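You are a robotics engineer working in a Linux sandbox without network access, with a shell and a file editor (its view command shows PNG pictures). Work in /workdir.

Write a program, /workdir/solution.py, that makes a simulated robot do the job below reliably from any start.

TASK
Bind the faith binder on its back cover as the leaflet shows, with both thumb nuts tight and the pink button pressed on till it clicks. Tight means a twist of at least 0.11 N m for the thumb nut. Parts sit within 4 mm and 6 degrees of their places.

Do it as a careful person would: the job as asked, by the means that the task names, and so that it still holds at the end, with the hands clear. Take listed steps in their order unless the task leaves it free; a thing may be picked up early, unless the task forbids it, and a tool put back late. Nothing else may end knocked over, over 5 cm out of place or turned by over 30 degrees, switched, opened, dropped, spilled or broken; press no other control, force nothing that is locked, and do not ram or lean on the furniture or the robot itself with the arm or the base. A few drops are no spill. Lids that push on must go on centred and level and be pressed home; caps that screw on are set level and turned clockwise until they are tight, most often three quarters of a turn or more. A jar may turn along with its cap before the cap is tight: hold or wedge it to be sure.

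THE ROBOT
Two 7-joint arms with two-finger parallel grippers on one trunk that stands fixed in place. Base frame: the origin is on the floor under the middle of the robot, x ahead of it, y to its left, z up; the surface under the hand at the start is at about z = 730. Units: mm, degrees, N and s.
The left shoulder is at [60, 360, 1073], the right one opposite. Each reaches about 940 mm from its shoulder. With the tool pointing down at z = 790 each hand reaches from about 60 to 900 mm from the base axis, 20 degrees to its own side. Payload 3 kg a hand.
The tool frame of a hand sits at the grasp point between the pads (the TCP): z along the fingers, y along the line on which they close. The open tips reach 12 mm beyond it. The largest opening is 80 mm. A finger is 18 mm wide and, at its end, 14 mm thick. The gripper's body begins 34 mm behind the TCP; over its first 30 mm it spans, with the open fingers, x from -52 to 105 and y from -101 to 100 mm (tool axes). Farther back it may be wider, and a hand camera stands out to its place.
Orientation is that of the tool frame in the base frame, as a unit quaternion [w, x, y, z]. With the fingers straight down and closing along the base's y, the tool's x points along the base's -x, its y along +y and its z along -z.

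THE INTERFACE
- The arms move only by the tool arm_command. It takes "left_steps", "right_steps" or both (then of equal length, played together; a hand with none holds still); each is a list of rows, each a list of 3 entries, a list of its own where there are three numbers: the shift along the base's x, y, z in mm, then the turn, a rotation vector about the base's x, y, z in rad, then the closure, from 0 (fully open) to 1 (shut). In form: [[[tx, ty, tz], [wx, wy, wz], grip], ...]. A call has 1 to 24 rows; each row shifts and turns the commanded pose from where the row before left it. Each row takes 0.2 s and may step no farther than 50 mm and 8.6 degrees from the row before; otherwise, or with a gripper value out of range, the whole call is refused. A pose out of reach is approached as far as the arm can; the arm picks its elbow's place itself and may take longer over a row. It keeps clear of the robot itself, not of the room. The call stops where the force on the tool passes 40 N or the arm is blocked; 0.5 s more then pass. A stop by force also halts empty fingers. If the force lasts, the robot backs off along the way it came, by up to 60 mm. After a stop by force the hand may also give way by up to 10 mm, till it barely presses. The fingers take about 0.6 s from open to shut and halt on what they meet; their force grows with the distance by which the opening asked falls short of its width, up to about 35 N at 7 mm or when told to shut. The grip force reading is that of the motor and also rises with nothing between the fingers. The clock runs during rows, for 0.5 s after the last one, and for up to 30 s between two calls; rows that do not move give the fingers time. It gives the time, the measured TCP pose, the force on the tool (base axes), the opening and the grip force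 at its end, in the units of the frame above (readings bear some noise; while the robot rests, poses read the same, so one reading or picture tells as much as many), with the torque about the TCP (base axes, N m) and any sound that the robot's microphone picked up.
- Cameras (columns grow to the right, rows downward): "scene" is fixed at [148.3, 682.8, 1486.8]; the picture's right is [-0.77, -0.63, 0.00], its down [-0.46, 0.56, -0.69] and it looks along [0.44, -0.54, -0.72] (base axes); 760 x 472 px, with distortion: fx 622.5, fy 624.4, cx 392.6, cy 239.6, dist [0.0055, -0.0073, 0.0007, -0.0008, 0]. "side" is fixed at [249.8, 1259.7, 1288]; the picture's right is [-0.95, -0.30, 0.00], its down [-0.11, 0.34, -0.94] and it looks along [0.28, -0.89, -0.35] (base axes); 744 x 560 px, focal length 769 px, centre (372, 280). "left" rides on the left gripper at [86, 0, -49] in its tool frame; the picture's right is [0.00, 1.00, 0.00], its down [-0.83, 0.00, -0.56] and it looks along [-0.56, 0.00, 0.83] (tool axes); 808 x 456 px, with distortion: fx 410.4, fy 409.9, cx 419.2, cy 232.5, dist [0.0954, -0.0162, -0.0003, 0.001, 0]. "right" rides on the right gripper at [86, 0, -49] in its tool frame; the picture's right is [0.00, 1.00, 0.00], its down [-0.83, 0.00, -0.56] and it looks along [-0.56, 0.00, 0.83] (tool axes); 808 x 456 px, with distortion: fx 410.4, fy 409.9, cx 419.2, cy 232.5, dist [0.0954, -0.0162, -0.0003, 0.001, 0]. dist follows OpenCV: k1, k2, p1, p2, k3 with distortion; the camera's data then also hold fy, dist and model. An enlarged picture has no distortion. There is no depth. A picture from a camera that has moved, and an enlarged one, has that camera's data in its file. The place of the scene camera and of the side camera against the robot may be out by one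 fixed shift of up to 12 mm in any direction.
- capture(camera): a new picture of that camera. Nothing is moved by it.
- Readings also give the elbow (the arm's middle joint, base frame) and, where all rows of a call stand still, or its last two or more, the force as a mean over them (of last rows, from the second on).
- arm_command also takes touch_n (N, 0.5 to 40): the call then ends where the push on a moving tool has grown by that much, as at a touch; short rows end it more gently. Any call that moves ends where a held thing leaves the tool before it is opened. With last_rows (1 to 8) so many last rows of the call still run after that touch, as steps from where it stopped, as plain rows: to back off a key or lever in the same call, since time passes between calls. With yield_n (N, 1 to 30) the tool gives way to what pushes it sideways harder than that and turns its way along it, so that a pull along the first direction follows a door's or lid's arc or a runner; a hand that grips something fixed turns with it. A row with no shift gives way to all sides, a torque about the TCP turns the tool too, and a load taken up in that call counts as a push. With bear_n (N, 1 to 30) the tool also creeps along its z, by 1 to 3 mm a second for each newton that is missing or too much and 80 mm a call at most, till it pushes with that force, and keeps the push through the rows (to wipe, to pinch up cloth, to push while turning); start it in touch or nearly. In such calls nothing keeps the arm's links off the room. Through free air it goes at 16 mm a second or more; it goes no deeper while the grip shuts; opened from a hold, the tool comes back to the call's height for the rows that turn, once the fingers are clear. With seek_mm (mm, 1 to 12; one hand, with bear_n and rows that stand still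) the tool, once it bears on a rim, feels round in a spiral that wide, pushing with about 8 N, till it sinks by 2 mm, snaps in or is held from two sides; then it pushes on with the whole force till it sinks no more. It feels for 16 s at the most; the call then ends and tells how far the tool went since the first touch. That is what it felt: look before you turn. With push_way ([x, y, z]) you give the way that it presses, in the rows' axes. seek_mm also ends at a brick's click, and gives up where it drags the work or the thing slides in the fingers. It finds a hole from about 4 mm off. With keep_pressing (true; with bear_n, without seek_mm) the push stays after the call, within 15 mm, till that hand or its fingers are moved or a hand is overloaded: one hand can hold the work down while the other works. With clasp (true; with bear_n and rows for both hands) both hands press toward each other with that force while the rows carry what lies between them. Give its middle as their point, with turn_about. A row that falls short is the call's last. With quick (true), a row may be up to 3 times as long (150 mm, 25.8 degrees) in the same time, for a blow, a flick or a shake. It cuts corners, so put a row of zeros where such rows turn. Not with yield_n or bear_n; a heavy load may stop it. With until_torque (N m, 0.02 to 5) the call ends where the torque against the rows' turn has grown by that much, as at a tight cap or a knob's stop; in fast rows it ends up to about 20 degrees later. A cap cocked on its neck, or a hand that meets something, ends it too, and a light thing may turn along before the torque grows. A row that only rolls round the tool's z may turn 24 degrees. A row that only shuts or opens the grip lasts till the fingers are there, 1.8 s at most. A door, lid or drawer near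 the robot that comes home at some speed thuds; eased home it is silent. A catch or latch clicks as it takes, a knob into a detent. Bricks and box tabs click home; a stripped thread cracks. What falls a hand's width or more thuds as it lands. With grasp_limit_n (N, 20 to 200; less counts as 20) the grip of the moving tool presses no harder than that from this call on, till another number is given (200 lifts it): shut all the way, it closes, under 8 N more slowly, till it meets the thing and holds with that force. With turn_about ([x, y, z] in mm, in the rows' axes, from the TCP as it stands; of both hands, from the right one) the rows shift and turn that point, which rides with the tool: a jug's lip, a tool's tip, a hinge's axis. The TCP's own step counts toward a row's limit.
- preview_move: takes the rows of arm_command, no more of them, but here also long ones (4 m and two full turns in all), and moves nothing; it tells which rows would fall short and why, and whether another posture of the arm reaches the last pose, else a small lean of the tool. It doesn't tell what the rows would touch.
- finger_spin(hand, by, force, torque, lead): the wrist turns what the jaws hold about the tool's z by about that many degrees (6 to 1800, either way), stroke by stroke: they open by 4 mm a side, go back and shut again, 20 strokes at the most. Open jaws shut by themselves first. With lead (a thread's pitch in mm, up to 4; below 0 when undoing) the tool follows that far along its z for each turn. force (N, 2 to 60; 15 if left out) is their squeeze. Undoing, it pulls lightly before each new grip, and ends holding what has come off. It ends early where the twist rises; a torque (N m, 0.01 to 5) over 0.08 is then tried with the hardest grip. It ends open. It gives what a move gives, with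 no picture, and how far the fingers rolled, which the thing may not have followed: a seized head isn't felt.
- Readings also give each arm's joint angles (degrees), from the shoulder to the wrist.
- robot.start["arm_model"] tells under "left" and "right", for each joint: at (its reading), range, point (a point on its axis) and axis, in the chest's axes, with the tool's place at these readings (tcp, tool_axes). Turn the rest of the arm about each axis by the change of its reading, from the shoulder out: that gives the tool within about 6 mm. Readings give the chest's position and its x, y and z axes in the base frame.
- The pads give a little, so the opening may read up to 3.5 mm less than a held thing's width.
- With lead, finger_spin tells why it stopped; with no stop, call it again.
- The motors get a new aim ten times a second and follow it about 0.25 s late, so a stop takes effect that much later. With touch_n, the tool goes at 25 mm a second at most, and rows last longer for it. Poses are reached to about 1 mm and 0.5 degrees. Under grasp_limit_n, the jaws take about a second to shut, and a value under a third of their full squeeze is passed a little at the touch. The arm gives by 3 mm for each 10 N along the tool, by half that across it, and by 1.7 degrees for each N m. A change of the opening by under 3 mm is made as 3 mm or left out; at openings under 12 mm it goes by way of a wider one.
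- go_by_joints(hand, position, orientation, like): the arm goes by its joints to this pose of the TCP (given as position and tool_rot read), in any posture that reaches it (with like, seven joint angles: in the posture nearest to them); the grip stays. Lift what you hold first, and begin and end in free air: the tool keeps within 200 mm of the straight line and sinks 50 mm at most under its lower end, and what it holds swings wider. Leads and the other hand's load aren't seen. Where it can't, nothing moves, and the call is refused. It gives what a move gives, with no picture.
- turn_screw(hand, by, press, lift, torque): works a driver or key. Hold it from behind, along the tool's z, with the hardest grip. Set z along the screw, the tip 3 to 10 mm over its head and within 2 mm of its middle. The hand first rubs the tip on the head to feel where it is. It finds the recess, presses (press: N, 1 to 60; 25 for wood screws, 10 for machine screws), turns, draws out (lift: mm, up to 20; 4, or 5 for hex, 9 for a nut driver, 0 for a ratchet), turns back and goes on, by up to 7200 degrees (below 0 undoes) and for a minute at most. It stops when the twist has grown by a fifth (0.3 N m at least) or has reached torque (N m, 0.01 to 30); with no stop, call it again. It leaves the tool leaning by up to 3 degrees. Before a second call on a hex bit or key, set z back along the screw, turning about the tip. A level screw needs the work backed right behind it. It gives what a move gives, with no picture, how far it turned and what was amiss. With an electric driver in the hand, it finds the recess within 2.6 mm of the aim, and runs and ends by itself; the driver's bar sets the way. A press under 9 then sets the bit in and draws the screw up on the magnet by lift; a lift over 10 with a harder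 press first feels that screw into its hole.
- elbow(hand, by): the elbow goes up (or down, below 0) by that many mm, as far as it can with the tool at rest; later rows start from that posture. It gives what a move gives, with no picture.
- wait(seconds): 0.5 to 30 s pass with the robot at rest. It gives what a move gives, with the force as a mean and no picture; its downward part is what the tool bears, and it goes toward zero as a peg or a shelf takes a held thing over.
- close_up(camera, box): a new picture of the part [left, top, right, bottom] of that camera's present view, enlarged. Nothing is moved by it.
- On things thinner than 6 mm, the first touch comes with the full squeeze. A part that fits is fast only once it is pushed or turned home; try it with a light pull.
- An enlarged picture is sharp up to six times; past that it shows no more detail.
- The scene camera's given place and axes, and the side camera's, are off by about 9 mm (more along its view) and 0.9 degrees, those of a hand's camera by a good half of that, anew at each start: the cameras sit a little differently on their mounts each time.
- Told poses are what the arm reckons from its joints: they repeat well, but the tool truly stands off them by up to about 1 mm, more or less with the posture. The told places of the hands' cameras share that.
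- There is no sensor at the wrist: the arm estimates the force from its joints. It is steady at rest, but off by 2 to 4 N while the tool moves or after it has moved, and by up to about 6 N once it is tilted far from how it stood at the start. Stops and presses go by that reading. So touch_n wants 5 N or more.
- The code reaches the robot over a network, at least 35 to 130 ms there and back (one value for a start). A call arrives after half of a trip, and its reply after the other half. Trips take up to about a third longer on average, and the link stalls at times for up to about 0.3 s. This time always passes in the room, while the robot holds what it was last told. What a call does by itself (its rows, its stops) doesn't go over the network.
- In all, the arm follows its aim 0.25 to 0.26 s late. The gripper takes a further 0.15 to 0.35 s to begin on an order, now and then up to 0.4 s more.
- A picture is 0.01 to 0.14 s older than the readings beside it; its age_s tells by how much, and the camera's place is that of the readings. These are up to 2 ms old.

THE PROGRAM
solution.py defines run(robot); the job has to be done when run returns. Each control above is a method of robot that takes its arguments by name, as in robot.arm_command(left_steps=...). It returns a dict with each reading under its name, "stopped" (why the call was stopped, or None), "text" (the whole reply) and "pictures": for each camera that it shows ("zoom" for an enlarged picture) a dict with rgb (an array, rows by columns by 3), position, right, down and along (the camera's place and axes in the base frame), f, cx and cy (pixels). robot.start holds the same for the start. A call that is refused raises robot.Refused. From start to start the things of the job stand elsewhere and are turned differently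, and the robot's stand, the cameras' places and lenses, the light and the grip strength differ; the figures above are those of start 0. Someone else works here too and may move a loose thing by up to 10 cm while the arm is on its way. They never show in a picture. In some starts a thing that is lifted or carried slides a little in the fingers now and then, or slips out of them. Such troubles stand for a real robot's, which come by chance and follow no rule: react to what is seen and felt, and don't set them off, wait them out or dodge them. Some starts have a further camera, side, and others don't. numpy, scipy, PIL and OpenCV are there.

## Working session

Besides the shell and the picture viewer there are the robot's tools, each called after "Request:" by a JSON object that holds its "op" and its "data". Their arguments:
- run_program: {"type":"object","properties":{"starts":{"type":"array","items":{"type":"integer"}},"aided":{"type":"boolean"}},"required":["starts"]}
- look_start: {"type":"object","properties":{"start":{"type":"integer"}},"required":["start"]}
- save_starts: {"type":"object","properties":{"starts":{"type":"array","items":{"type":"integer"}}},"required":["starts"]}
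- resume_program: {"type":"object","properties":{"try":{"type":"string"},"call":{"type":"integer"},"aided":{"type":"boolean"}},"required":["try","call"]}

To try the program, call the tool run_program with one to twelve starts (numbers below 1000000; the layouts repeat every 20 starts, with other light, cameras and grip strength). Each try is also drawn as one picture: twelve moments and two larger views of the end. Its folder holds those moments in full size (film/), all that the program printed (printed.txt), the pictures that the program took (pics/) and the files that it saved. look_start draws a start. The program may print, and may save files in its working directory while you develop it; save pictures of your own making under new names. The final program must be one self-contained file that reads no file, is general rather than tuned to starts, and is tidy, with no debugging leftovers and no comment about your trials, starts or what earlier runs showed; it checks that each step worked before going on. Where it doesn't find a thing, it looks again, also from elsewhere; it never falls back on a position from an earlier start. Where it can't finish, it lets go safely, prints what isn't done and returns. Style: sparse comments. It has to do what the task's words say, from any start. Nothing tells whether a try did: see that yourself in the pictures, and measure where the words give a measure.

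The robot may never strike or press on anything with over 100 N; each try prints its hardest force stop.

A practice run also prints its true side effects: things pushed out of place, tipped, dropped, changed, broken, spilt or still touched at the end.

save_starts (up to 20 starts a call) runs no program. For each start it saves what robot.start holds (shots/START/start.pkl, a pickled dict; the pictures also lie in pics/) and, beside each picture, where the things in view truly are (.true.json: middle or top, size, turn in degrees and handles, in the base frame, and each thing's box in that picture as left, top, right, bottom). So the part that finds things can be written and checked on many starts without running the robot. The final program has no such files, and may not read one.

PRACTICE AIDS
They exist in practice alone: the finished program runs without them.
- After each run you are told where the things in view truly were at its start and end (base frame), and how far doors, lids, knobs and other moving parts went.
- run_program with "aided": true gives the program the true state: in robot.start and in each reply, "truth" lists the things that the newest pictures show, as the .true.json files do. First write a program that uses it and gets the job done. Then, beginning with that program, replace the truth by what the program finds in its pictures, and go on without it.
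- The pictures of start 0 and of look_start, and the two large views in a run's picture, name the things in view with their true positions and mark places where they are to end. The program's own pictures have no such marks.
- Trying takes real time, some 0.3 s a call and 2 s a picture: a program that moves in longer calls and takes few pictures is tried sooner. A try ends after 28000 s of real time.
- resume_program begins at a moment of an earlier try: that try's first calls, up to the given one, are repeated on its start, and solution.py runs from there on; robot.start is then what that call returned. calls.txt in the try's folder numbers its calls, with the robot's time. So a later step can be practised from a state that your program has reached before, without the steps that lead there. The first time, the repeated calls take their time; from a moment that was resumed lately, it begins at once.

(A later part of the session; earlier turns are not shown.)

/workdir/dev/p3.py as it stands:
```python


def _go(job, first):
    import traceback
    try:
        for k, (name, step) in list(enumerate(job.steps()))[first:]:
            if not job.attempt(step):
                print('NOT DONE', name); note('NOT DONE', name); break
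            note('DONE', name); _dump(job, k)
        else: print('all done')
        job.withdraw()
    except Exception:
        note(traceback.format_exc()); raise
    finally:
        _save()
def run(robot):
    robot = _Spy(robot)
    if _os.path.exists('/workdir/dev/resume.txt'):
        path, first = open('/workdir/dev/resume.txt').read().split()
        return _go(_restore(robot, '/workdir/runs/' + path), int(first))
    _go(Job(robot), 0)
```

```bash
cd /workdir; cat dev/src/h_arm.py
```

```text
UPPER_ARM, FOREARM, FOREARM_KINK, WRIST_OFFSET, HAND_LENGTH = 326.6, 392.8, np.radians(12.1), 88.0, 207.0


class Arm:
    def __init__(self, robot, name, bench):
        self.robot, self.name, self.bench = robot, name, bench
        self.side = 1 if name == "left" else -1
        self.shoulder = vec(*robot.start["chest position"]) + robot.start["arm_model"][name]["point"][0]
        self.fix, self.gain = Pose(np.zeros(3), np.eye(3)), np.ones(3)
        self.lens = robot.start["pictures"][name]
        self.closure, self.load, self.other, self.parked = 0.0, None, None, False
        self.posts = {}
        self.read(robot.start)
        self.aim = self.pose
        self.mounts = [self.pose.inverse() @ View(self.lens, self.fix, self.gain).told]
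        self.told_mount = self.mounts[0]

    def read(self, reply):
        w, *xyz = reply[self.name + "_tool_rot"]
        self.pose = Pose(vec(*reply[self.name + "_position"]), Rotation.from_quat([*xyz, w]).as_matrix())
        self.width = reply[self.name + "_width"]
        self.force = vec(*reply[self.name + "_wrist_force"])
        self.joints, self.reply = reply[self.name + "_joint angles"], reply
        return reply

    @property
    def mount(self):
        return self.told_mount @ self.fix

    def wrist(self, pose):
        """How far the wrist is from the shoulder, and the last three joints' angles, with the elbow straight up."""
        rolls = np.arange(-215.0, 145.0, 2)
        along, sweep = pose.R[:, 2], np.radians(self.side * rolls)[:, None]
        offset = -np.cos(sweep) * pose.R[:, 0] - np.sin(sweep) * pose.R[:, 1]
        wrist = pose([0, 0, -HAND_LENGTH]) - WRIST_OFFSET * offset - self.shoulder
        reach, ahead = np.linalg.norm(wrist, axis=1), unit(wrist * [1, 1, 0])
        bend = np.arccos(np.clip((reach ** 2 + FOREARM ** 2 - UPPER_ARM ** 2) / (2 * reach * FOREARM), -1, 1))
        slope = (np.arcsin(wrist[:, 2] / reach) - bend - FOREARM_KINK)[:, None]
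        forearm, hinge = ahead * np.cos(slope) + UP * np.sin(slope), np.cross(offset, along)
        square = hinge[:, 1] * ahead[:, 0] - hinge[:, 0] * ahead[:, 1]
        k = np.argmin(np.abs(np.sum(forearm * hinge, 1)) + (square < 0) - 0.02 * square)
        fold = np.arctan2(forearm[k] @ offset[k], forearm[k] @ along)
        return reach[k], np.degrees(np.arccos(min(1.0, square[k]))), np.degrees(fold), rolls[k]

    def strain(self, pose):
        """A cost that grows toward the ends of the reach and of the joints, and is infinite past them."""
        reach, twist, fold, roll = self.wrist(pose)
        across = self.bench.binder and self.side * (pose.p[1] - self.bench.binder.p[1]) < -150
        if across or not (260 < reach < 711 and twist < 65 and fold > -16 and -198 < roll < 132):
            return np.inf
        return (max(0, reach - 680) + max(0, 330 - reach) / 2 + max(0, twist - 30) + max(0, -fold)
                + 2 * max(0, roll - 95) + 2 * max(0, -175 - roll) + abs(roll) / 20)

    def unwound(self, pose):
        """A pose's tilt about x and y, and its yaw, counted on as the last joint turns."""
        axis = np.cross(pose.R[:, 2], UP)
        tilt = axis * lean(pose.R[:, 2]) / max(norm(axis), 1e-9)
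        yaw, roll = azimuth(turn(-np.radians(tilt)) @ pose.R[:, 0]), self.wrist(pose)[3]
        if Rotation.from_matrix(pose.R @ self.pose.R.T).magnitude() < 0.2 and norm(pose.p - self.pose.p) < 60:
            roll = self.joints[6]
        near = 180 + azimuth(pose.p - self.shoulder) + self.side * roll
        return np.r_[tilt[:2], near + wrap(yaw - near)]

    def send(self, rows, **options):
        self.parked = False
        rows = [[list(map(float, shift)), list(map(float, rotvec)), self.closure] for shift, rotvec in rows]
        for first in range(0, len(rows), 24):
            batch = rows[first:first + 24]
            reply = self.read(self.robot.arm_command(**{self.name + "_steps": batch}, **options))
            for shift, rotvec, _ in batch:
                self.aim = self.aim.nudged(np.r_[shift, rotvec])
            if reply["stopped"] or norm(self.aim.p - self.pose.p) > 3:
                self.aim = self.pose
                break
        if self.load and (self.width < 5 or "left the tool" in str(reply["stopped"])):
            name, self.load = self.load.model.name, None
            raise Lost(f"the {name} slipped out of the fingers")
        return reply

    def path(self, first, last, step):
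        start, end = self.unwound(first), self.unwound(last)
        count = 1 + int(1.25 * max(norm(last.p - first.p) / step, norm(end - start) / min(7.5, step / 2)))
        share = np.linspace(0, 1, count + 1)
        share = (share + share ** 2 * (3 - 2 * share)) / 2
        turns = start + share[:, None] * (end - start)
        return [Pose(first.p + s * (last.p - first.p), turn(np.radians([x, y, 0])) @ tool(yaw)) for s, (x, y, yaw) in zip(share, turns)]

    def rows(self, stations, step):
        rows = []
        for first, last in zip([self.aim] + stations, stations):
            path = self.path(first, last, step)
            rows += [(b.p - a.p, Rotation.from_matrix(b.R @ a.R.T).as_rotvec()) for a, b in zip(path, path[1:])] + [STILL]
        return rows

    def move(self, *stations, step=45):
        goal = stations[-1]
        for way in (stations, stations[-1:]):
            reply = self.send(self.rows(list(way), min(step, 30) if self.load else step))
            miss = norm(goal.p - self.pose.p)
            if miss < 3 and Rotation.from_matrix(goal.R @ self.pose.R.T).magnitude() < 0.04:
                return
            self.aim = self.pose
            if reply["stopped"] or miss > 15:
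                break
        raise Trouble(f"the {self.name} arm did not get there ({reply['stopped']})")

    def feel(self, goal, touch=7.0):
        """Goes straight to a pose, or till it touches something. Returns how far it fell short."""
        reply = self.send(self.rows([goal], 5), touch_n=touch)
        short = norm(goal.p - self.pose.p)
        return short if reply["stopped"] or short > 3.5 else 0.0

    def press(self, force, **options):
        """Bears down with a force. Tells whether something clicked."""
        reply = self.send([STILL] * 12, bear_n=force, **options)
        self.aim = self.pose
        return any(sound in str(reply.get("heard")) for sound in ("snap", "click"))

    def screw(self):
        """Turns what lies between the fingers down a thread. Tells whether it has come tight."""
        self.load = None
        reply = self.read(self.robot.finger_spin(hand=self.name, by=1800, force=20, torque=TIGHT, lead=1.0))
        self.aim, self.closure = self.pose, 1 - self.width / 80
        return "torque asked" in str(reply["stopped"])

    def raised(self, z):
        """The stations, one or none, on the way straight up to a height."""
        return [Pose(np.r_[self.aim.p[:2], z], self.aim.R)] if self.aim.p[2] < z - 0.5 else []

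    def travel(self, goal):
        """Goes to a pose, above whatever is in the way."""
        self.other.park()
        self.raise_elbow(60)
        path = self.path(self.aim, goal, 14)
        floor = [max(pose.p[2] - self.bench.clearance(pose, self.width, self.load) + 12, MAT + 40) for pose in path]
        if all(pose.p[2] >= z for pose, z in zip(path, floor)):
            return self.move(goal)
        if max(floor) > 1080:
            raise Trouble("there is no clear way")
        above = [Pose(np.r_[goal.p[:2], max(floor)], goal.R)] if goal.p[2] < max(floor) else []
        self.move(*self.raised(max(floor)), *above, goal)

    def park(self):
        if self.parked:
            return
        y = self.bench.binder.p[1] + self.side * 380 if self.bench.binder else self.side * 300
        spot = Pose(vec(540, y, 1020), tool(180))
        self.move(*self.raised(880), spot)
        self.raise_elbow(40)
        if abs(self.joints[2]) > 60:
            x, y, z, w = Rotation.from_matrix(spot.R).as_quat()
            like = list(self.robot.start[self.name + "_joint angles"])
            self.read(self.robot.go_by_joints(hand=self.name, position=spot.p.tolist(), orientation=[w, x, y, z], like=like))
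            self.aim = self.pose
        self.parked = True

    def raise_elbow(self, allowed):
        """Brings the elbow back up once it has swung out to the side by more than some mm."""
        ahead = unit((self.pose([0, 0, -HAND_LENGTH]) - self.shoulder) * [1, 1, 0])
        if abs((vec(*self.reply[self.name + "_elbow"]) - self.shoulder) @ np.cross(UP, ahead)) > allowed:
            self.read(self.robot.elbow(hand=self.name, by=150))
            self.aim = self.pose

    def jaws(self, opening, **options):
        self.closure = float(np.clip(1 - opening / 80, 0, 1))
        return self.send([STILL], **options)

    def release(self, gap=14):
        self.load = None
        self.jaws(self.width + gap)

    def look(self, point=None, field=None):
        """A picture of the whole view, or of a field that many mm high around a point."""
        size = vec(*self.lens["rgb"].shape[1::-1])
        box = np.r_[0, 0, size]
        if point is not None:
            local = (self.pose @ self.mount).inverse()(point)
            flat = local[:2] / local[2]
            pixel = flat * (1 + self.lens.get("dist", [0])[0] * flat @ flat) * self.lens["f"]
            half = size / 2 * np.clip(field * self.lens["f"] / local[2] / size[1], 1 / 6, 1)
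            middle = np.clip(pixel + [self.lens["cx"], self.lens["cy"]], half, size - half)
            box = np.r_[middle - half, middle + half]
        reply = self.robot.close_up(camera=self.name, box=[int(round(v)) for v in box])
        view = View(reply["pictures"]["zoom"], self.fix, self.gain)
        if len(self.mounts) < 20:
            self.mounts.append(self.pose.inverse() @ view.told)
            self.told_mount = Pose(np.mean([m.p for m in self.mounts], 0),
                                   Rotation.from_matrix([m.R for m in self.mounts]).mean().as_matrix())
        view.hand, view.opening = view.told @ self.told_mount.inverse(), self.width
        return view

    def facing(self, point, distance, R):
        """The tool pose at which the camera looks straight at a point."""
        camera = Pose(np.zeros(3), R) @ self.mount
        return Pose(point - camera([0, 0, distance]), R)
```

```bash
cd /workdir; head -c 29000 dev/src/i_job.py
```

```text
LEVEL = (30, 30, 30, 0.01, 0.01, 0.01)
GOOD_FIT = 0.5
ELBOW_ROOM = 62
# Where the cameras look in a survey: x, y to the arm's own side, distance, yaw to that side, pitch.
SURVEYS = (((770, 250, 450, 0, 10), (480, 230, 410, 0, 32)),
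           ((820, 120, 400, -35, 12), (700, 420, 400, 25, 14), (480, 300, 400, 20, 30), (450, 60, 380, -30, 25)))


class Job:
    def __init__(self, robot):
        self.robot, self.bench = robot, Bench()
        self.arms = left, right = [Arm(robot, name, self.bench) for name in ("left", "right")]
        left.other, right.other = right, left
        self.random, self.setbacks, self.surveys = np.random.default_rng(0), 0, 0
        self.source = self.print = self.stud = None

    def jitter(self):
        """Varies the choices after a setback."""
        return self.random.uniform(0, 15 * self.setbacks)

    def scan(self, arm, spots):
        arm.other.park()
        middle, views = self.bench.binder.p[1] if self.bench.binder else 0, []
        for x, y, distance, yaw, pitch in spots:
            pose = arm.facing(vec(x, middle + arm.side * y, MAT), distance, tool(180 + arm.side * yaw, pitch))
            if arm.strain(pose) < np.inf:
                arm.move(*arm.raised(880), pose)
                views.append(arm.look())
        return views

    def begin(self):
        """Checks the hand cameras, then finds the mat, the back cover, its posts and the loose parts."""
        bench, seen, pairs = self.bench, [], {}
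        around = [(640, 170, 280, yaw, pitch) for yaw, pitch in ((0, 30), (-110, 10), (-40, -14), (55, 5))]
        for arm in self.arms:
            arm.jaws(80)
            views = self.scan(arm, [*SURVEYS[0], *SURVEYS[1][:4 * (self.setbacks % 2)], *around])
            arm.gain = white_balance(views[1])
            pairs[arm] = shared_marks(views, vec(660, arm.side * 170, 0))
            arm.fix = calibrate(pairs[arm])
            for view in views:
                view.correct(arm.fix, arm.gain)
            seen += views
        bench.compose(seen)
        mat = bench.find_mat()
        bench.furnish(fit(CUTTING_MAT, mat, seen, (8, 5, 3, 2), (30, 30, 0.01, 0.01, 0.01, 5))[0])
        pose, score = bench.find_sheet(BACK)
        if score < 0.35:
            raise Trouble("the back cover was not found")
        if pose.R[1, 0] < 0:
            pose = Pose(pose.p, spin(180) @ pose.R)
        bench.binder = fit(BACK, pose, seen, (4, 3, 2, 1), (30, 30, 0.01, 0.01, 0.01, 10))[0]
        bench.take_stock()
        for arm in self.arms[::-1]:
            self.sight_posts(arm, pairs[arm])
        if len(self.arms[0].posts) < 2:
            raise Trouble("the posts are out of reach")

    def survey(self):
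        views = []
        for arm in sorted(self.arms, key=lambda arm: arm.parked):
            arm.jaws(80)
            views += self.scan(arm, [spot for spots in SURVEYS[:1 + self.surveys % 2] for spot in spots])
        self.surveys += 1
        self.bench.compose(views)
        self.bench.take_stock()

    def sight_posts(self, arm, pairs):
        """Measures the posts' tops with the hand turned as it will be when it brings parts, so that its errors cancel."""
        binder, kinds, sights = self.bench.binder, [], []
        guesses = [np.r_[binder(hole)[:2], POST_TOP] for hole in BACK.holes]
        for kind, yaw, offset, pitches in ((Drum, 90, (0, 0, 60), (0,)), (Sheet, 0, (-60, 0, 35), (0, 12, 24))):
            poses = [Pose(np.mean(guesses, 0) + binder.R @ offset, binder.R @ tool(yaw, pitch)) for pitch in pitches]
            poses = [pose for pose in poses if arm.strain(pose) < np.inf]
            if not poses:
                continue
            arm.travel(poses[0])
            kinds.append(kind)
            for guess in guesses:
                view = arm.look(guess, 32)
                pose, score = search(POST, [Pose(guess, np.eye(3))], [view], 8, reaches=(1, 0.5, 0.3), give=(9, 9, 0.01) + LEVEL[3:])
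                if score < GOOD_FIT:
                    raise Trouble("a post was not found")
                sights.append((view.told, view.camera.inverse()(pose.p)))
        arm.fix = calibrate(pairs, sights)
        for kind, tops, (told, _) in zip(kinds, post_tops(arm.fix, sights), sights[::2]):
            eye, ratio = (told @ arm.fix).p, POST_GAP / norm(tops[0] - tops[1])
            if abs(ratio - 1) > 0.04:
                raise Trouble("the posts are not as far apart as the holes")
            arm.posts[kind] = eye + (tops - eye) * ratio
            note(arm.name, kind.__name__, np.round(arm.posts[kind], 1).tolist())

    def vantage(self, arms, point, distance):
        """An arm and a pose from which it sees a point well."""
        bench, options = self.bench, []
        for arm in arms:
            for yaw in range(0, 360, 15):
                for pitch in (8, 25, -8):
                    pose = arm.facing(point, distance, tool(yaw, pitch))
                    hidden = bench.hides((pose @ arm.mount).p, point + UP * 3)
                    cost = arm.strain(pose) + abs(pitch - 8) + 200 * hidden + 60 * (arm is not arms[0]) + self.jitter()
                    options.append((cost + abs(arm.unwound(pose)[0] - arm.unwound(arm.aim)[0]) / 12, arm, pose))
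        for cost, arm, pose in sorted(options, key=lambda option: option[0]):
            if cost < np.inf and bench.clearance(pose, 80) > 20:
                return arm, pose
        raise Trouble("there is no place to look from")

    def inspect(self, thing, arm):
        """Takes a close look at a thing and corrects its pose. Tells whether it is there."""
        model, pose = thing.model, thing.pose
        self.bench.update()
        arm, place = self.vantage([arm, arm.other], pose.p, 250 if isinstance(model, Sheet) else 180)
        arm.travel(place)
        if isinstance(model, Sheet):
            pose, score = seek_sheet(model, pose, arm.look(pose.p, 220), 14, np.arange(-7.5, 8, 1.5))
        else:
            guesses = [Pose(pose.p, R) for R in model.attitudes()]
            view = arm.look(pose.p, 64)
            pose, score = search(model, guesses, [view], 16, reaches=(1.5, 1, 0.5), give=(30, 30, 4, 30, 30, 30))
            self.bench.trim_mat(view, pose.p)
        note("inspect", model.name, np.round(pose.p, 1), round(model.tilt(pose.R)), round(score, 2))
        on_post = min(norm((pose.p - top)[:2]) for top in self.arms[0].posts[Drum]) < 6
        if score < GOOD_FIT or on_post:
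            return False
        thing.pose = pose
        return True

    def find(self, model, post):
        """A loose part of some kind, seen from close by."""
        bench = self.bench
        for search_round in range(4):
            if search_round:
                self.survey()
            things = [thing for thing in bench.loose if thing.model is model]
            things.sort(key=lambda thing: norm(thing.pose.p - bench.binder.p))
            plans = {thing: self.plan(thing, post) for thing in things}
            things.sort(key=lambda thing: plans[thing][0].parked if plans[thing] else 2)
            if not things and search_round:
                things = [thing for thing in bench.doubtful if thing.model is model][:3 * search_round]
            for thing in things:
                nearest = min(self.arms, key=lambda arm: norm(arm.shoulder - thing.pose.p))
                if self.inspect(thing, plans[thing][0] if plans.get(thing) else nearest):
                    bench.loose += [thing] * (thing not in bench.loose)
                    return thing
                if thing in bench.loose:
                    break
        raise Trouble(f"the {model.name} was not found")

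    def grips(self, arm, thing, final):
        """Clear grips on a thing, the best first. A final grip is one to bring it to the binder with."""
        model, pose = thing.model, thing.pose
        options = []
        if isinstance(model, Sheet):
            for yaw in (0,) if final else (0, 180, 90, 270):
                for pitch in (0, 12, 24) if final else (0, 12, -12, 24, 36):
                    R = tool(yaw, pitch)
                    low = (FINGER @ R.T)[:, 2].min()
                    grip = pose @ Pose(np.r_[np.mean(model.knob, 1) - (R @ [0, 0, 9])[:2], 1.8 - low], R)
                    options.append((2 * abs(pitch) + 40 * (yaw % 180 > 0), grip))
        else:
            for yaw in np.arange(0, 360, 15) + azimuth(pose.R[:, 2]) * (lean(pose.R[:, 2]) > 8):
                for pitch in (0,) if final else (-22, -12, 0, 12, 24, 34, 45):
                    R = tool(yaw, pitch)
                    cost = abs(pitch) / 2 + 4 * self.righting(model, R.T @ pose.R)[1]
                    options += [(cost + 4 * abs(x), Pose(pose.p - R @ [x, 0, 8], R)) for x in (0, -3, 3, -5.5, 5.5)]
        found = []
        for cost, grip in options:
            cost += arm.strain(grip)
            if cost == np.inf:
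                continue
            opening = self.opening(thing, grip)
            lift = max(0.0, (1.0 if isinstance(model, Sheet) else 2.3) - self.bench.clearance(grip, opening))
            grip = grip.shifted(UP * lift)
            x, _, z = grip.inverse()(pose.p)
            if lift < 2.5 if isinstance(model, Sheet) else z < 10.7 and abs(x) < 6.5:
                crowded = self.bench.clearance(grip, opening + 10) < 0
                hidden = self.bench.hides((grip @ arm.mount).p, pose.p + UP * 3)
                found.append((cost + 5 * lift + 25 * crowded + 60 * hidden + self.jitter(), grip))
        return [grip for _, grip in sorted(found, key=lambda option: option[0])]

    @staticmethod
    def opening(thing, grip):
        across = grip.R[:, 1] @ thing.pose.R
        if isinstance(thing.model, Drum):
            return np.ptp(thing.model.hull() @ across) + 10
        return np.abs(across[:2]) @ np.ptp(thing.model.knob, axis=1) + 14

    @staticmethod
    def righting(model, held):
        """The pitch at which a held thing is most nearly upright, and the tilt that remains."""
        pitches = np.arange(-22, 46) if abs(held[1, 2]) < 0.15 else np.zeros(1)
        rise = held[0, 2] * np.sin(np.radians(pitches)) - held[2, 2] * np.cos(np.radians(pitches))
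        rise = np.abs(rise) if getattr(model, "either_way", False) else rise
        return pitches[np.argmax(rise)], np.degrees(np.arccos(min(1.0, rise.max())))

    def peg(self, arm, post):
        """The top of one of the two posts, or of the cover's stud."""
        return self.stud if post is STUD else arm.posts[Drum][post]

    def seat(self, arm, load, post, height):
        """The tool pose that holds a part over its place, with the part's underside at some height above the posts' tops."""
        model, held = load.model, load.pose
        tops = arm.posts[type(model)]
        if isinstance(model, Sheet):
            R = spin(azimuth(tops[1] - tops[0]) - 90)
            return Pose(np.mean(tops, 0) - R @ model.holes.mean(0) + UP * (height + model.thickness), R) @ held.inverse()
        top = self.peg(arm, post)
        R = self.bench.binder.R @ tool(90)
        axis = R @ held.R[:, 2]
        R = turn(np.cross(axis * np.sign(axis[2]), UP)) @ R
        return Pose(top + UP * (height + model.height / 2) - R @ held.p, R)

    def plan(self, thing, post, arms=None):
        """An arm and a grip with which a thing can go straight to its place, if there are any."""
        model = thing.model
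        if model.tilt(thing.pose.R) > (8 if isinstance(model, Drum) else 15):
            return None
        if arms is None:
            self.bench.update(spare=thing)
        for arm in sorted(self.arms, key=lambda arm: arm.parked):
            if type(model) not in arm.posts:
                continue
            for grip in self.grips(arm, thing, True)[:3]:
                load = Thing(model, grip.inverse() @ thing.pose)
                if max(arm.strain(self.seat(arm, load, post, height)) for height in (15, -50 if model in (SPACER, *PAGES) else -15)) < np.inf:
                    return arm, grip
        return None

    def berths(self, arm, load, near):
        """Tool poses at which a held thing can be set down on a free spot, with the pose it will have there."""
        bench, model = self.bench, load.model
        pitch = self.righting(model, load.pose.R)[0]
        spots = bench.points[::14, ::14][bench.relief.room[::14, ::14] > 30]
        spots = spots[bench.beside(spots) > ELBOW_ROOM + 10]
        options = []
        for yaw in range(0, 360, 15):
            R = tool(yaw, pitch) @ load.pose.R
            level = spin(azimuth(R[:, 0]))
            prints = spots[:, None] + model.footprint() @ level.T
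            grounds = bench.at(bench.ground, prints)
            cost = np.linalg.norm((spots - near)[:, :2], axis=1) + (400 if isinstance(model, Drum) else 150) * (np.ptp(grounds, axis=1) > 0)
            cost += abs(wrap(yaw - angles(arm.aim.R)[0])) / 4 + self.jitter()
            free = bench.at(bench.relief.room, prints).min(1) > 10
            options += [(c, np.r_[spot[:2], z], R, level) for c, spot, z in zip(cost[free], spots[free], grounds[free].max(1))]
        for _, spot, R, level in sorted(options, key=lambda option: option[0]):
            pose = Pose(spot - UP * (model.hull() @ R[2]).min(), R) @ load.pose.inverse()
            if arm.strain(pose) < 45:
                lift = max(0.5, 1.5 - bench.clearance(pose, model.width + 22))
                if lift < 7:
                    yield pose.shifted(UP * lift), Pose(spot - UP * model.hull()[:, 2].min(), level)

    def ferry(self, thing, post):
        """Sets a thing upright, and to where an arm can take it to the binder."""
        bench = self.bench
        bench.update(spare=thing)
        near = bench.binder.p + vec(-160, 0, 0)
        if isinstance(thing.model, Sheet):
            near = (near + 3 * thing.pose.p) / 4
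        for arm in sorted(self.arms, key=lambda arm: norm(arm.shoulder - thing.pose.p)):
            for grip in self.grips(arm, thing, False)[:3]:
                load = Thing(thing.model, grip.inverse() @ thing.pose)
                for berth, rest in islice(self.berths(arm, load, near), 400):
                    if self.plan(Thing(thing.model, rest), post, self.arms):
                        note("ferry", arm.name, np.round(angles(grip.R)), np.round(berth.p), np.round(angles(berth.R)))
                        self.pick(arm, thing, grip)
                        return self.put(arm, berth, rest)
        raise Trouble(f"there is no way to take the {thing.model.name}")

    def pick(self, arm, thing, grip):
        bench, model = self.bench, thing.model
        held = grip.inverse() @ thing.pose
        bench.update()
        arm.jaws(self.opening(thing, grip) + 4)
        arm.travel(grip.shifted(UP * (55 if isinstance(model, Sheet) else 40)))
        if isinstance(model, Sheet):
            view = arm.look()
            pose, score = seek_sheet(model, thing.pose, view, 8, (-1.5, 0, 1.5))
            self.print = marks(view, model, pose, -1)
        else:
            view = arm.look(thing.pose.p, 45)
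            pose, score = search(model, [thing.pose], [view], 8, reaches=(2, 1, 0.5, 0.3), give=(30, 30, 1, 5, 5, 10))
        note("hover", arm.name, model.name, np.round(pose.p - thing.pose.p, 1), round(score, 2), np.round(angles(grip.R)))
        if score < GOOD_FIT - 0.1:
            raise Lost(f"the {model.name} is no longer there")
        if isinstance(model, Sheet):
            grip = Pose(pose.p, spin(azimuth(pose.R[:, 0]) - azimuth(thing.pose.R[:, 0])) @ thing.pose.R) @ held.inverse()
        else:
            grip = grip.shifted((pose.p - thing.pose.p) * [1, 1, 0])
        arm.jaws(self.opening(thing, grip))
        arm.move(grip.shifted(UP * 16), step=15)
        short = arm.feel(grip)
        if short > 3:
            raise Trouble(f"the fingers met something beside the {model.name}")
        if short:
            arm.move(arm.pose.shifted(UP))
        hand = arm.pose
        if isinstance(model, Drum) and not bench.hides((hand @ arm.mount).p, pose.p - UP * 3):
            view = arm.look(pose.p, 34)
            close, score = fit(model, pose, [view], (1.5, 0.8, 0.4, 0.25), (3, 3, 1, 2, 2, 2))
            note("at grip", np.round(close.p - pose.p, 2), round(score, 2), np.round(view.hand.inverse()(close.p), 2), short)
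            if score < GOOD_FIT - 0.1:
                raise Lost(f"the {model.name} is no longer there")
            pose, hand = close, view.hand
        held = hand.inverse() @ pose
        crosswise = isinstance(model, Sheet) and abs(held.R[1, 0]) > 0.5
        arm.jaws(0, grasp_limit_n=20 if crosswise else 200)
        slack = self.opening(thing, grip) - 12.5 - arm.width
        note("caught", arm.width, round(slack, 1))
        if not -4.5 < slack < (12 if isinstance(model, Drum) and abs(held.R[1, 2]) > 0.15 else 5.5) or arm.width < 7:
            arm.release()
            raise Lost(f"the {model.name} was not caught")
        bench.loose.remove(thing)
        bench.update()
        self.source = pose.p
        arm.load = Thing(model, held)
        arm.move(arm.aim.shifted(UP * 25), step=10)

    def put(self, arm, berth, rest):
        model = arm.load.model
        arm.travel(berth.shifted(UP * 20))
        arm.feel(berth)
        arm.release()
        self.bench.loose.append(Thing(model, rest))
        arm.move(arm.aim.shifted(UP * 35), step=15)

    def fetch(self, model, post=None):
        """Returns an arm that holds such a part and can bring it to its place."""
        for _ in range(6):
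            thing = self.find(model, post)
            plan = self.plan(thing, post)
            if plan:
                self.pick(plan[0], thing, plan[1])
                return plan[0]
            self.ferry(thing, post)
        raise Trouble(f"the {model.name} could not be set upright within reach")

    def check_load(self, arm):
        """Measures how the hand holds its part. Returns how far that has changed."""
        model, held = arm.load.model, arm.load.pose
        if isinstance(model, Sheet):
            view = arm.look()
            pose, count = follow(model, self.print, view, view.hand @ held)
            score = count / 60
        else:
            view = arm.look(arm.pose(held.p + [0, 0, 5]), 36)
            pose, score = search(model, [view.hand @ held], [view], 4, reaches=(1, 0.5, 0.25), give=(1, 1, 0.4, 3, 3, 3))
        arm.load = Thing(model, view.hand.inverse() @ pose)
        change = np.linalg.norm(arm.load.pose(model.hull()) - held(model.hull()), axis=1).max()
        note("in hand", np.round(arm.load.pose.p, 2), np.round(arm.load.pose.p - held.p, 2), np.round(np.degrees(Rotation.from_matrix(arm.load.pose.R @ held.R.T).as_rotvec()), 1), round(score, 2), arm.width)
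        if score < GOOD_FIT - 0.1:
            raise Trouble(f"the {model.name} has shifted in the fingers")
        return change

    def line_up(self, arm, post):
        """Brings the held part to just above its post. Returns the correction that makes the arm keep to that line."""
        self.bench.update()
        arm.travel(self.seat(arm, arm.load, post, 16))
        self.check_load(arm)
        offset = np.zeros(3)
        for height in (10, 6, 3):
            goal = self.seat(arm, arm.load, post, height)
            arm.move(goal.shifted(offset), step=5)
            offset += (goal.p - arm.pose.p) * [0.7, 0.7, 0]
        return offset

    def thread(self, arm, post, depth):
        """Starts the held part on its post and lowers it by up to some depth. Returns the arm's correction."""
        model = arm.load.model
        for _ in range(3):
            offset = self.line_up(arm, post)
            short = arm.feel(self.seat(arm, arm.load, post, -depth).shifted(offset))
            if isinstance(model, Drum) and short > depth - 2.5:
                arm.press(6, seek_mm=3)
                offset = (arm.pose.p - self.seat(arm, arm.load, post, 0).p) * [1, 1, 0]
            self.check_load(arm)
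            pose = arm.pose @ arm.load.pose
            if isinstance(model, Sheet):
                sunk = arm.posts[Sheet][0][2] + model.thickness - pose(model.holes)[:, 2].max()
            else:
                sunk = self.peg(arm, post)[2] + model.height / 2 - pose.p[2]
            note("thread", round(short, 1), "sunk", round(sunk, 1), arm.force)
            if sunk > (3.5 if isinstance(model, Sheet) else 2.0):
                return offset
            arm.move(arm.aim.shifted(UP * (depth + 8)), step=10)
        raise Trouble(f"the {model.name} did not go on")

    def home(self, arm, model, post):
        """Where a part belongs, with the stack as it stands."""
        bench = self.bench
        if isinstance(model, Drum):
            return Pose(np.r_[self.peg(arm, post)[:2], bench.top + model.height / 2], np.eye(3))
        top = bench.top + model.thickness + SPACER.height * (len(bench.stack) > 1)
        return Pose(np.r_[(np.mean(arm.posts[Sheet], 0) - bench.binder.R @ model.holes.mean(0))[:2], top], bench.binder.R)

    def seated(self, arm, model, post, heights=(0,)):
        """Looks whether a part is on its post. If so, returns how far above its place it is."""
        home, binder = self.home(arm, model, post), self.bench.binder
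        if isinstance(model, Sheet):
            place = Pose(np.r_[home([-15, 0, 0])[:2], POST_TOP + 35], binder.R @ tool(0, 0 if arm is self.arms[0] else 12))
        else:
            place = Pose(np.r_[home.p[:2], POST_TOP + 30], binder.R @ tool(90))
        self.bench.update()
        if norm((place.p - arm.aim.p)[:2]) < 20:
            arm.move(*arm.raised(place.p[2]), place, step=25)
        else:
            arm.travel(place)
        view = arm.look() if isinstance(model, Sheet) else arm.look(home.p, 60)
        pose, score = search(model, [home.shifted(UP * z) for z in heights], [view], 3, reaches=(2, 1, 0.5), give=(3, 3, 3, 3, 3, 3))
        off = pose.p - home.p
        if isinstance(model, Sheet):
            note("colour", round(coloured(model, pose, view), 2))
            score = (score + 0.1) * (coloured(model, pose, view) > 0.25)
        note("seated", model.name, np.round(off, 1), round(lean(pose.R[:, 2]), 1), round(score, 2))
        return off[2] if score > GOOD_FIT + 0.05 and norm(off[:2]) < 3.5 and lean(pose.R[:, 2]) < 6 and off[2] > -3 else None

    def there(self, model, post, heights=(0,)):
        """After a setback a part may already be on its post."""
        return self.setbacks > 0 and self.seated(self.arms[0], model, post, heights) is not None

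    def make_room(self):
        """Sets aside the last parts where they lie so close to the binder that the full stack would be in the way."""
        for thing in list(self.bench.loose):
            if thing.model in (NUT, BUTTON) and self.bench.beside(thing.pose.p) < ELBOW_ROOM:
                if not self.inspect(thing, self.arms[0]):
                    raise Lost(f"the {thing.model.name} is no longer there")
                self.ferry(thing, 0)

    def add_sheet(self, sheet):
        bench = self.bench
        top = self.home(self.arms[0], sheet, None).p[2]
        if not self.there(sheet, None):
            arm = self.fetch(sheet)
            offset = self.thread(arm, None, 8)
            for _ in range(3):
                short = arm.feel(self.seat(arm, arm.load, None, top - sheet.thickness - POST_TOP - 1).shifted(offset))
                note("down", round(short, 1), arm.force, np.round(arm.pose.p, 1))
                if short < 4:
                    break
                self.check_load(arm)
            arm.release()
            above = self.seated(arm, sheet, None)
            if above is None or above > 2.5:
                raise Trouble(f"the {sheet.name} does not lie flat on the posts")
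        bench.loose = [thing for thing in bench.loose if thing.model is not sheet]
        bench.stack.append(sheet)
        bench.top = top

    def add_spacer(self, post):
        if self.there(SPACER, post):
            return
        arm = self.fetch(SPACER, post)
        offset = self.thread(arm, post, 7)
        goal = self.seat(arm, arm.load, post, self.bench.top - POST_TOP).shifted(offset)
        short = arm.feel(Pose(np.r_[goal.p[:2], max(goal.p[2], POST_TOP - 29)], goal.R))
        note("down", round(short, 1), arm.force, np.round(arm.pose.p, 1))
        arm.release(10)
        above = self.seated(arm, SPACER, post)
        if above is None or above > 2.5:
            raise Trouble("the spacer does not rest on the page")

    def add_nut(self, post):
        arm = self.arms[0]
        if not self.there(NUT, post, (0, 3, 6)):
            arm = self.fetch(NUT, post)
            self.thread(arm, post, 9)
            arm.screw()
        self.tighten(arm, post)

    def tighten(self, arm, post):
        tight = False
        for _ in range(6):
            above = self.seated(arm, NUT, post, (0, 3, 6))
            if above is None:
                raise Lost("the thumb nut is not on its post")
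            if tight and above < 3:
                return
            arm.jaws(NUT.width + 9)
            grip = Pose(self.home(arm, NUT, post).p + UP * (above + 8.5), arm.aim.R)
            arm.move(grip.shifted(UP * 14), step=10)
            if arm.feel(grip) > 3:
                raise Trouble("the fingers did not get round the thumb nut")
            tight = arm.screw()
        raise Trouble("the thumb nut did not come tight")

    def sight_stud(self, arm):
        """Measures the stud from two places, with the button in the hand."""
        self.bench.update()
        place, views = self.seat(arm, arm.load, STUD, 30), []
        for back in (45, 0):
            arm.travel(place.shifted(-back * place.R[:, 0]))
            views.append(arm.look(self.stud, 32))
        pose, score = search(STUD, [Pose(self.stud, np.eye(3))], views, 6, reaches=(1.5, 1, 0.5, 0.3), give=(9, 9, 2) + LEVEL[3:])
        note("stud", np.round(pose.p - self.stud, 1), round(score, 2))
        if score < GOOD_FIT - 0.1:
            raise Trouble("the stud was not found")
        self.stud = pose.p

    def add_button(self):
        arm, clicked = self.arms[0], False
        self.stud = np.r_[self.bench.binder(STUD_TOP)[:2], self.bench.top + STUD_TOP[2]]
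        if not self.there(BUTTON, STUD, (0, 3)):
            arm = self.fetch(BUTTON, STUD)
            self.sight_stud(arm)
            offset = self.line_up(arm, STUD)
            short = arm.feel(self.seat(arm, arm.load, STUD, -6).shifted(offset))
            note("button", round(short, 1), arm.force)
            clicked = arm.press(28, seek_mm=3) if short > 5 else False
            clicked = clicked or arm.press(28)
            note("pressed", clicked, arm.force, np.round(arm.pose.p, 1))
            arm.release(10)
        for _ in range(3):
            above = self.seated(arm, BUTTON, STUD, (0, 3))
            if above is None:
                raise Lost("the button is not on its stud")
            if clicked and above < 2:
                return
            arm.jaws(0)
            arm.feel(Pose(self.home(arm, BUTTON, STUD).p + UP * (BUTTON.height / 2 + TIP - 2), arm.aim.R))
            clicked = arm.press(30) or arm.press(30)
            note("pressed", clicked, arm.force, np.round(arm.pose.p, 1))
        raise Trouble("the button did not click")

    def steps(self):
        steps = [("finding the binder", self.begin), ("making room", self.make_room)]
        for page in PAGES:
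            steps.append((f"the {page.name}", partial(self.add_sheet, page)))
            steps += [(f"spacer {post + 1} on the {page.name}", partial(self.add_spacer, post)) for post in (0, 1)]
        steps.append(("the front cover", partial(self.add_sheet, FRONT)))
        steps += [(f"thumb nut {post + 1}", partial(self.add_nut, post)) for post in (0, 1)]
        steps.append(("checking the first thumb nut", partial(self.tighten, self.arms[0], 0)))
        return steps + [("the button", self.add_button)]

    def free_hands(self):
        """Sets down whatever is held, and lifts the hands clear."""
        for arm in self.arms:
            if arm.load:
                try:
                    self.bench.update()
                    near = self.bench.binder.p + vec(-160, 0, 0) if isinstance(arm.load.model, Drum) else self.source
                    for berth, rest in islice(self.berths(arm, arm.load, near), 1):
                        self.put(arm, berth, rest)
                except Trouble as trouble:
                    print(trouble)
            arm.release(8)
            if arm.raised(880):
                arm.move(*arm.raised(880), step=20)

    def attempt(self, step):
        """Does a step, with a new look at everything after each setback. Tells whether it worked."""
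        for self.setbacks in range(8):
            try:
                if self.setbacks:
                    self.free_hands()
                    if step != self.begin:
                        self.survey()
                step()
                return True
            except (Trouble, self.robot.Refused) as trouble:
                pr
```

```bash
cd /workdir; tail -c +29001 dev/src/i_job.py; cat dev/dbg2.py
```

```text
int(f"setback: {trouble}")
                note("SETBACK", trouble)
        return False

    def withdraw(self):
        self.free_hands()
        for arm in self.arms:
            arm.park()


import pickle as _pk, os as _os, time as _time, json as _json, sys as _sys
np.set_printoptions(suppress=True, precision=2, linewidth=200)
_LOG, _FITS, _N = [], [], [0]
_out = open('notes.txt', 'w'); _jf = open('joints.txt', 'w')
def note(*a):
    print(f'[{_N[0]}|p{len(_LOG) - 1}]', *a, file=_out, flush=True)
def _keep(tag, view, **extra):
    view.index = len(_LOG)
    ok, buf = cv2.imencode('.jpg', view.raw, [cv2.IMWRITE_JPEG_QUALITY, 97, cv2.IMWRITE_JPEG_SAMPLING_FACTOR, cv2.IMWRITE_JPEG_SAMPLING_FACTOR_444])
    _LOG.append(dict(tag=tag, png=buf.tobytes(), p=view.told.p, R=view.told.R, f=view.f, c=view.centre, hand=(view.hand.p, view.hand.R), opening=view.opening, call=_N[0], **extra))
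_look, _fit, _search = Arm.look, fit, search
def _look2(self, *a):
    v = _look(self, *a); _keep('', v, arm=self.name, fix=(self.fix.p, self.fix.R), gain=self.gain); return v
Arm.look = _look2
_depth = [0]
def _name(m): return [k for k, v in globals().items() if v is m][0]
def _rec(model, guess, views, res):
    if not _depth[0]: _FITS.append(dict(model=_name(model), guess=(guess.p, guess.R), views=[v.index for v in views], pose=(res[0].p, res[0].R), score=res[1]))
def fit(model, pose, views, *a, **k):
    r = _fit(model, pose, views, *a, **k); _rec(model, pose, views, r); return r
def search(model, guesses, views, *a, **k):
    _depth[0] += 1
    try: r = _search(model, guesses, views, *a, **k)
    finally: _depth[0] -= 1
    _rec(model, guesses[0], views, r); return r
class _Spy:
    def __init__(s, r): s._r = r
    def __getattr__(s, n):
        f = getattr(s._r, n)
        if not callable(f) or n == 'Refused': return f
        def g(**k):
            _N[0] += 1
            r = f(**k)
            for h in ('left', 'right'):
                if (h + '_steps' in k or k.get('hand') == h) and h + '_elbow' in r:
                    w, *xyz = r[h + '_tool_rot']
                    print(_N[0], n[:5], h[0], *np.round(r[h + '_position']).astype(int), '|', *np.round(angles(Rotation.from_quat([*xyz, w]).as_matrix())).astype(int), '| q', *np.round(r[h + '_joint angles']).astype(int), '| e', *np.round(r[h + '_elbow']).astype(int), '| w', r[h + '_width'], file=_jf, flush=True)
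            extra = {q: r[q] for q in r if not q.startswith(('left', 'right', 'chest', 'hardest', 'stops so')) and q not in ('text', 'clock', 'pictures', 'truth') and r[q]}
            extra = {q: str(v)[:70] for q, v in extra.items() if not q.startswith("stopped in")}
            if extra and "changed by as much" not in str(r.get("stopped")): note("   <", n, extra)
            return r
        return g
class _Pk(_pk.Pickler):
    def persistent_id(s, o):
        if isinstance(o, _Spy): return 'robot'
        if isinstance(o, (Drum, Sheet, Pin)): return _name(o)
        if isinstance(o, type) and o.__name__ in ('Drum', 'Sheet', 'Pin', 'Pose', 'Thing', 'Arm', 'Bench', 'Job', 'Plan', 'Relief'): return o.__name__
def _dump(job, k):
    import gzip
    b = job.bench; keep = b.points, b.relief, b.hue
    b.points = b.relief = b.hue = None
    with gzip.open(f'state{k}.pkl', 'wb', compresslevel=1) as f: _Pk(f).dump((job, _N[0]))
    b.points, b.relief, b.hue = keep
    note('=== state', k, 'after call', _N[0])
def _restore(robot, path):
    import gzip
    class U(_pk.Unpickler):
        def persistent_load(s, i): return robot if i == 'robot' else globals()[i]
    job, _N[0] = U(gzip.open(path)).load()
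    job.bench.points = job.bench.plan.points(); job.bench.update()
    return job
def _save(**extra):
    _pk.dump(dict(log=_LOG, fits=_FITS, **extra), open('log.pkl', 'wb'))
```

```bash
cd /workdir; cat dev/src/a_head.py dev/src/b_view.py dev/src/d_calib.py dev/src/f_parts.py; ls dev/resume.txt; dev/build.sh dev/dbg2.py dev/p3.py
```

```text
"""Binds the faith binder: pages and spacers onto the two posts, then cover, thumb nuts and button."""
from copy import copy
from dataclasses import dataclass
from functools import partial
from itertools import islice

import cv2
import numpy as np
from scipy import ndimage, optimize
from scipy.spatial.transform import Rotation

TABLE, MAT = 730.0, 738.0
TIP = 12.0
UP = np.array([0.0, 0.0, 1.0])
STILL = np.zeros(3), np.zeros(3)


class Trouble(Exception):
    """A step did not work; it can be tried again after a new look."""


class Lost(Trouble):
    """A thing is not where it was thought to be."""


def vec(*v):
    return np.array(v, float)


def unit(v):
    return v / np.linalg.norm(v, axis=-1, keepdims=True)


def norm(v):
    return float(np.linalg.norm(v))


def turn(rotvec):
    return Rotation.from_rotvec(rotvec).as_matrix()


def spin(degrees):
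    return turn(UP * np.radians(degrees))


def tip(degrees):
    return turn(vec(0, np.radians(degrees), 0))


def azimuth(v):
    return float(np.degrees(np.arctan2(v[1], v[0])))


def wrap(degrees):
    return (degrees + 180) % 360 - 180


def lean(axis):
    return float(np.degrees(np.arccos(min(1.0, abs(axis[2])))))


def tool(yaw, pitch=0.0, roll=0.0):
    """Fingers down, camera side toward yaw; a positive pitch raises the camera side."""
    return spin(yaw) @ np.diag([1.0, -1.0, -1.0]) @ Rotation.from_euler("YX", [pitch, roll], degrees=True).as_matrix()


def angles(R):
    yaw, pitch, roll = Rotation.from_matrix(R @ np.diag([1.0, -1.0, -1.0])).as_euler("ZYX", degrees=True)
    return vec(yaw, -pitch, roll)


@dataclass
class Pose:
    p: np.ndarray
    R: np.ndarray

    def __matmul__(self, other):
        return Pose(self.p + self.R @ other.p, self.R @ other.R)

    def __call__(self, points):
        return np.asarray(points, float) @ self.R.T + self.p

    def inverse(self):
        return Pose(-self.R.T @ self.p, self.R.T)

    def shifted(self, by):
        return Pose(self.p + by, self.R)

    def nudged(self, step):
        return Pose(self.p + step[:3], turn(step[3:]) @ self.R)


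@dataclass(eq=False)
class Thing:
    model: object
    pose: Pose


class View:
    """A pinhole picture with its camera's pose."""

    def __init__(self, picture, fix, gain):
        axes = np.column_stack([picture[k] for k in ("right", "down", "along")])
        self.told = Pose(np.array(picture["position"], float), Rotation.from_matrix(axes).as_matrix())
        self.f, self.centre = picture["f"], vec(picture["cx"], picture["cy"])
        self.raw = np.asarray(picture["rgb"], np.uint8)
        self.size = vec(*self.raw.shape[1::-1])
        self.correct(fix, gain)

    def correct(self, fix, gain):
        self.camera, self.rgb = self.told @ fix, self.raw * gain.astype(np.float32)

    def project(self, points):
        local = (np.asarray(points, float) - self.camera.p) @ self.camera.R
        return local[..., :2] / np.maximum(local[..., 2:], 1e-3) * self.f + self.centre

    def ray(self, pixels):
        flat = (np.asarray(pixels, float) - self.centre) / self.f
        return unit(np.concatenate([flat, np.ones_like(flat[..., :1])], -1)) @ self.camera.R.T

    def on_plane(self, pixels, z):
        ray = self.ray(pixels)
        return self.camera.p + ray * (z - self.camera.p[2]) / ray[..., 2:]

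    def inside(self, pixels, margin=1):
        return np.all((pixels >= margin) & (pixels <= self.size - 1 - margin), -1)

    def sample(self, pixels, image=None):
        pixels = np.clip(pixels, -1e4, 1e4).astype(np.float32)
        return cv2.remap(self.rgb if image is None else image, pixels[..., 0], pixels[..., 1], cv2.INTER_LINEAR)

    def scale(self, point):
        """Pixels per mm at a point."""
        return self.f / max(1.0, (point - self.camera.p) @ self.camera.R[:, 2])


class Plan:
    """A level plane, as a raster with rows along x and columns along y."""

    def __init__(self, low, high, step, z=MAT):
        self.low, self.step, self.z = np.array(low, float), step, z
        self.shape = tuple(np.ceil((np.array(high) - self.low) / step).astype(int))

    def point(self, cells):
        flat = self.low + np.asarray(cells, float) * self.step
        return np.concatenate([flat, np.full_like(flat[..., :1], self.z)], -1)

    def cell(self, points):
        return (np.asarray(points, float)[..., :2] - self.low) / self.step

    def points(self):
        return self.point(np.moveaxis(np.indices(self.shape), 0, -1))

    def draw(self, view, points):
        """The picture at some of the plane's points, and where it is valid."""
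        pixels = view.project(points)
        blur = 0.4 * view.scale(points.mean((0, 1))) * self.step
        image = cv2.GaussianBlur(view.rgb, (0, 0), blur) if blur > 0.6 else view.rgb
        return view.sample(pixels, image), view.inside(pixels) & ~behind_fingers(view, points)


def behind(eye, points, xs, ys, zs):
    """Which points a box hides from an eye."""
    a, b = [(np.array(corner) - eye) / (points - eye + 1e-6) for corner in zip(xs, ys, zs)]
    enter, leave = np.minimum(a, b).max(-1), np.maximum(a, b).min(-1)
    return (enter < leave) & (enter < 1) & (leave > 0)


def behind_fingers(view, points, margin=4.0):
    eye, points = view.hand.inverse()(view.camera.p), view.hand.inverse()(points)
    ys = vec(view.opening / 2 - margin, view.opening / 2 + 26 + margin)
    return np.any([behind(eye, points, (-10 - margin, 10 + margin), side * ys, (-60, TIP + margin)) for side in (-1, 1)], 0)


def shared_marks(views, middle):
    """For each pair of pictures of the mat, the rays to the marks that both show."""
    plan = Plan(middle[:2] - 230, middle[:2] + 230, 0.7)
    sift, matcher = cv2.SIFT_create(1500), cv2.BFMatcher(crossCheck=True)
    found = []
    for view in views:
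        image, valid = plan.draw(view, plan.points())
        grey = np.clip(image.mean(-1) * 150 / np.median(image[valid]), 0, 255).astype(np.uint8)
        marks, codes = sift.detectAndCompute(grey, ndimage.binary_erosion(valid, iterations=10).astype(np.uint8))
        found.append((plan.point([m.pt[::-1] for m in marks]), codes))
    pairs = []
    for i, j in zip(*np.triu_indices(len(views), 1)):
        matches = matcher.match(found[i][1], found[j][1])
        a, b = found[i][0][[m.queryIdx for m in matches]], found[j][0][[m.trainIdx for m in matches]]
        close = np.linalg.norm(a - b, axis=1) < 40
        if close.sum() < 15:
            continue
        agree = cv2.findHomography(a[close, :2], b[close, :2], cv2.RANSAC, 1.5)[1].ravel() > 0
        if agree.sum() >= 15:
            pairs.append([(view.told, view.ray(view.project(spots[close][agree])) @ view.camera.R)
                          for view, spots in ((views[i], a), (views[j], b))])
    if len(pairs) < len(views):
        raise Trouble("too few marks were seen to check the camera")
    return pairs


def post_tops(fix, sights):
    """Where rays to the two posts pass the height of their tops, for each place that they were seen from."""
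    rays = [((told @ fix).p, (told @ fix).R @ ray) for told, ray in sights]
    return np.reshape([eye + ray * (POST_TOP - eye[2]) / ray[2] for eye, ray in rays], (-1, 2, 3))


def calibrate(pairs, sights=()):
    """The correction of a hand camera's mounting that makes its pictures agree."""

    def misses(x):
        fix = Pose(x[:3], turn(x[3:] / 100))
        out = [x[:3] / 10, x[3:] / 2]
        for pair in pairs:
            (p, u), (q, v) = [((told @ fix).p, rays @ (told @ fix).R.T) for told, rays in pair]
            across = np.cross(u, v)
            weight = 4 / np.sqrt(len(u))
            height = p[2] + u[:, 2] * np.sum(np.cross(q - p, v) * across, 1) / np.sum(across ** 2, 1)
            out += [weight * (unit(across) @ (q - p)) / 0.4, weight * (height - MAT - 3) / 2.5]
        if sights:
            tops = post_tops(fix, sights)
            out += [(np.linalg.norm(tops[:, 0] - tops[:, 1], axis=1) - POST_GAP) / 0.03, (tops - tops.mean(0)).ravel() / 0.06]
        return np.concatenate(out)

    x = optimize.least_squares(misses, np.zeros(6)).x
    x = optimize.least_squares(misses, x, loss="soft_l1", f_scale=0.5).x
    return Pose(x[:3], turn(x[3:] / 100))


def white_balance(view):
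    """Gains that make the bare table, the brighter part of the view, a neutral light grey."""
    pixels = view.raw[::4, ::4].reshape(-1, 3).astype(float)
    light = pixels.mean(1)
    table = np.median(pixels[(light > np.percentile(light, 55)) & (pixels.max(1) < 250)], 0)
    return 190 / table


HOLE, POST_GAP, KNOB = 4.0, 80.0, 10.0
POST_TOP = MAT + 72
TIGHT = 0.2

# Colours as log(red / green), log(blue / green) and log brightness, and the spread of their hue and brightness.
COLOURS = {
    "mat": (-0.06, 0.04, 4.85, 0.045, 0.45), "table": (0.0, 0.0, 5.25, 0.06, 0.6),
    "white": (0.0, -0.01, 5.42, 0.06, 0.25), "black": (0.0, 0.0, 4.1, 0.15, 0.45),
    "teal": (-0.43, 0.06, 4.92, 0.12, 0.5), "mint": (-0.245, -0.07, 5.1, 0.08, 0.4),
    "yellow": (0.18, -0.68, 5.09, 0.2, 0.4), "arc": (0.13, -0.14, 5.17, 0.14, 0.4),
    "pink": (0.22, -0.04, 5.3, 0.08, 0.4), "red": (0.57, -0.04, 4.94, 0.2, 0.5),
    "orange": (0.1, -0.17, 5.32, 0.12, 0.4), "wood": (0.15, -0.23, 4.95, 0.12, 0.9),
    "brass": (0.17, -0.62, 4.9, 0.26, 1.2), "rose": (0.29, -0.03, 5.1, 0.12, 0.8),
}

SPACER = Drum("spacer", "wood", 8.0, 10.0, (3.5, 3.5), either_way=True)
NUT = Drum("thumb nut", "brass", 10.9, 12.0, (3.2, 3.2), (7.0, 3.0))
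BUTTON = Drum("button", "rose", 12.0, 10.0, (10.0, 3.0), bevel=0.5)
POST, STUD = Pin(3.0, 1.2, 10.0), Pin(2.8, 1.1, 3.5)
STUD_TOP = vec(-12, 40, 5)

PAGE, COVER = (57, 74), (60, 78)
GREEN = Sheet("green page", PAGE, 3.0, 11.0, (("mint", 2, (-57, 57), (-74, 74)), ("black", 1, (-22, -8), (-6, 6))),
              ((-38, 8), (-17, 17)))
YELLOW = Sheet("yellow page", PAGE, 3.0, 11.0, (("yellow", 2, (-57, 57), (-74, 74)), ("white", 1, (-26, -4), (-11, 11))),
               ((-35, 5), (-18.5, 18.5)))
RAINBOW = Sheet("rainbow page", PAGE, 3.0, 11.0, (("mint", 2, (-52, 52), (21, 69)), ("arc", 1, (-26, -4), (-6, 4)),
                                            ("white", 1, (12, 52), (-69, 16))), ((-37, 7), (-11, 11)))
STRIPED = Sheet("striped page", PAGE, 3.0, 11.0, (("pink", 2, (-52, 52), (-69, -44)), ("red", 1, (-25, -5), (-10, 4)),
                                            ("orange", 1, (12, 50), (-2, 27))), ((-36, 6), (-18.5, 20)))
FRONT = Sheet("front cover", COVER, 4.0, 12.0, (("teal", 2, (-60, 60), (-78, 78)), ("white", 1, (-32, 8), (-25, 1))),
              ((-39, 15), (-31, 7)))
BACK = Sheet("back cover", COVER, 4.0, 12.0, (("teal", 2, (-60, 60), (-78, 78)),) + tuple(
    ("wood", 0.25, xs, ys) for xs in ((-64, -44), (44, 64)) for ys in ((-85, -81), (81, 85))))
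CUTTING_MAT = Sheet("mat", (400, 160), MAT - TABLE)
PAGES = GREEN, YELLOW, RAINBOW, STRIPED

# The gripper in its own frame: the body's underside, the camera's, and the wrist.
HAND = np.vstack([block((-52, 38), (-101, 101), (-34, -34), 10), block((38, 105), (-24, 24), (-34, -34), 10),
                  block((-55, 105), (-45, 45), (-100, -70), 30), block((-70, 70), (-70, 70), (-250, -130), 40)])
FINGER = np.vstack([block((-9, 9), (0, thickness), (z, z), 3) for z, thickness in ((TIP, 14), (0, 17), (-12, 21), (-24, 26))])


def fingers(opening):
    finger = FINGER + [0, opening / 2, 0]
    return np.vstack([finger, finger * [1, -1, 1]])
1679 solution.pyls: cannot access 'dev/resume.txt': No such file or directory
```

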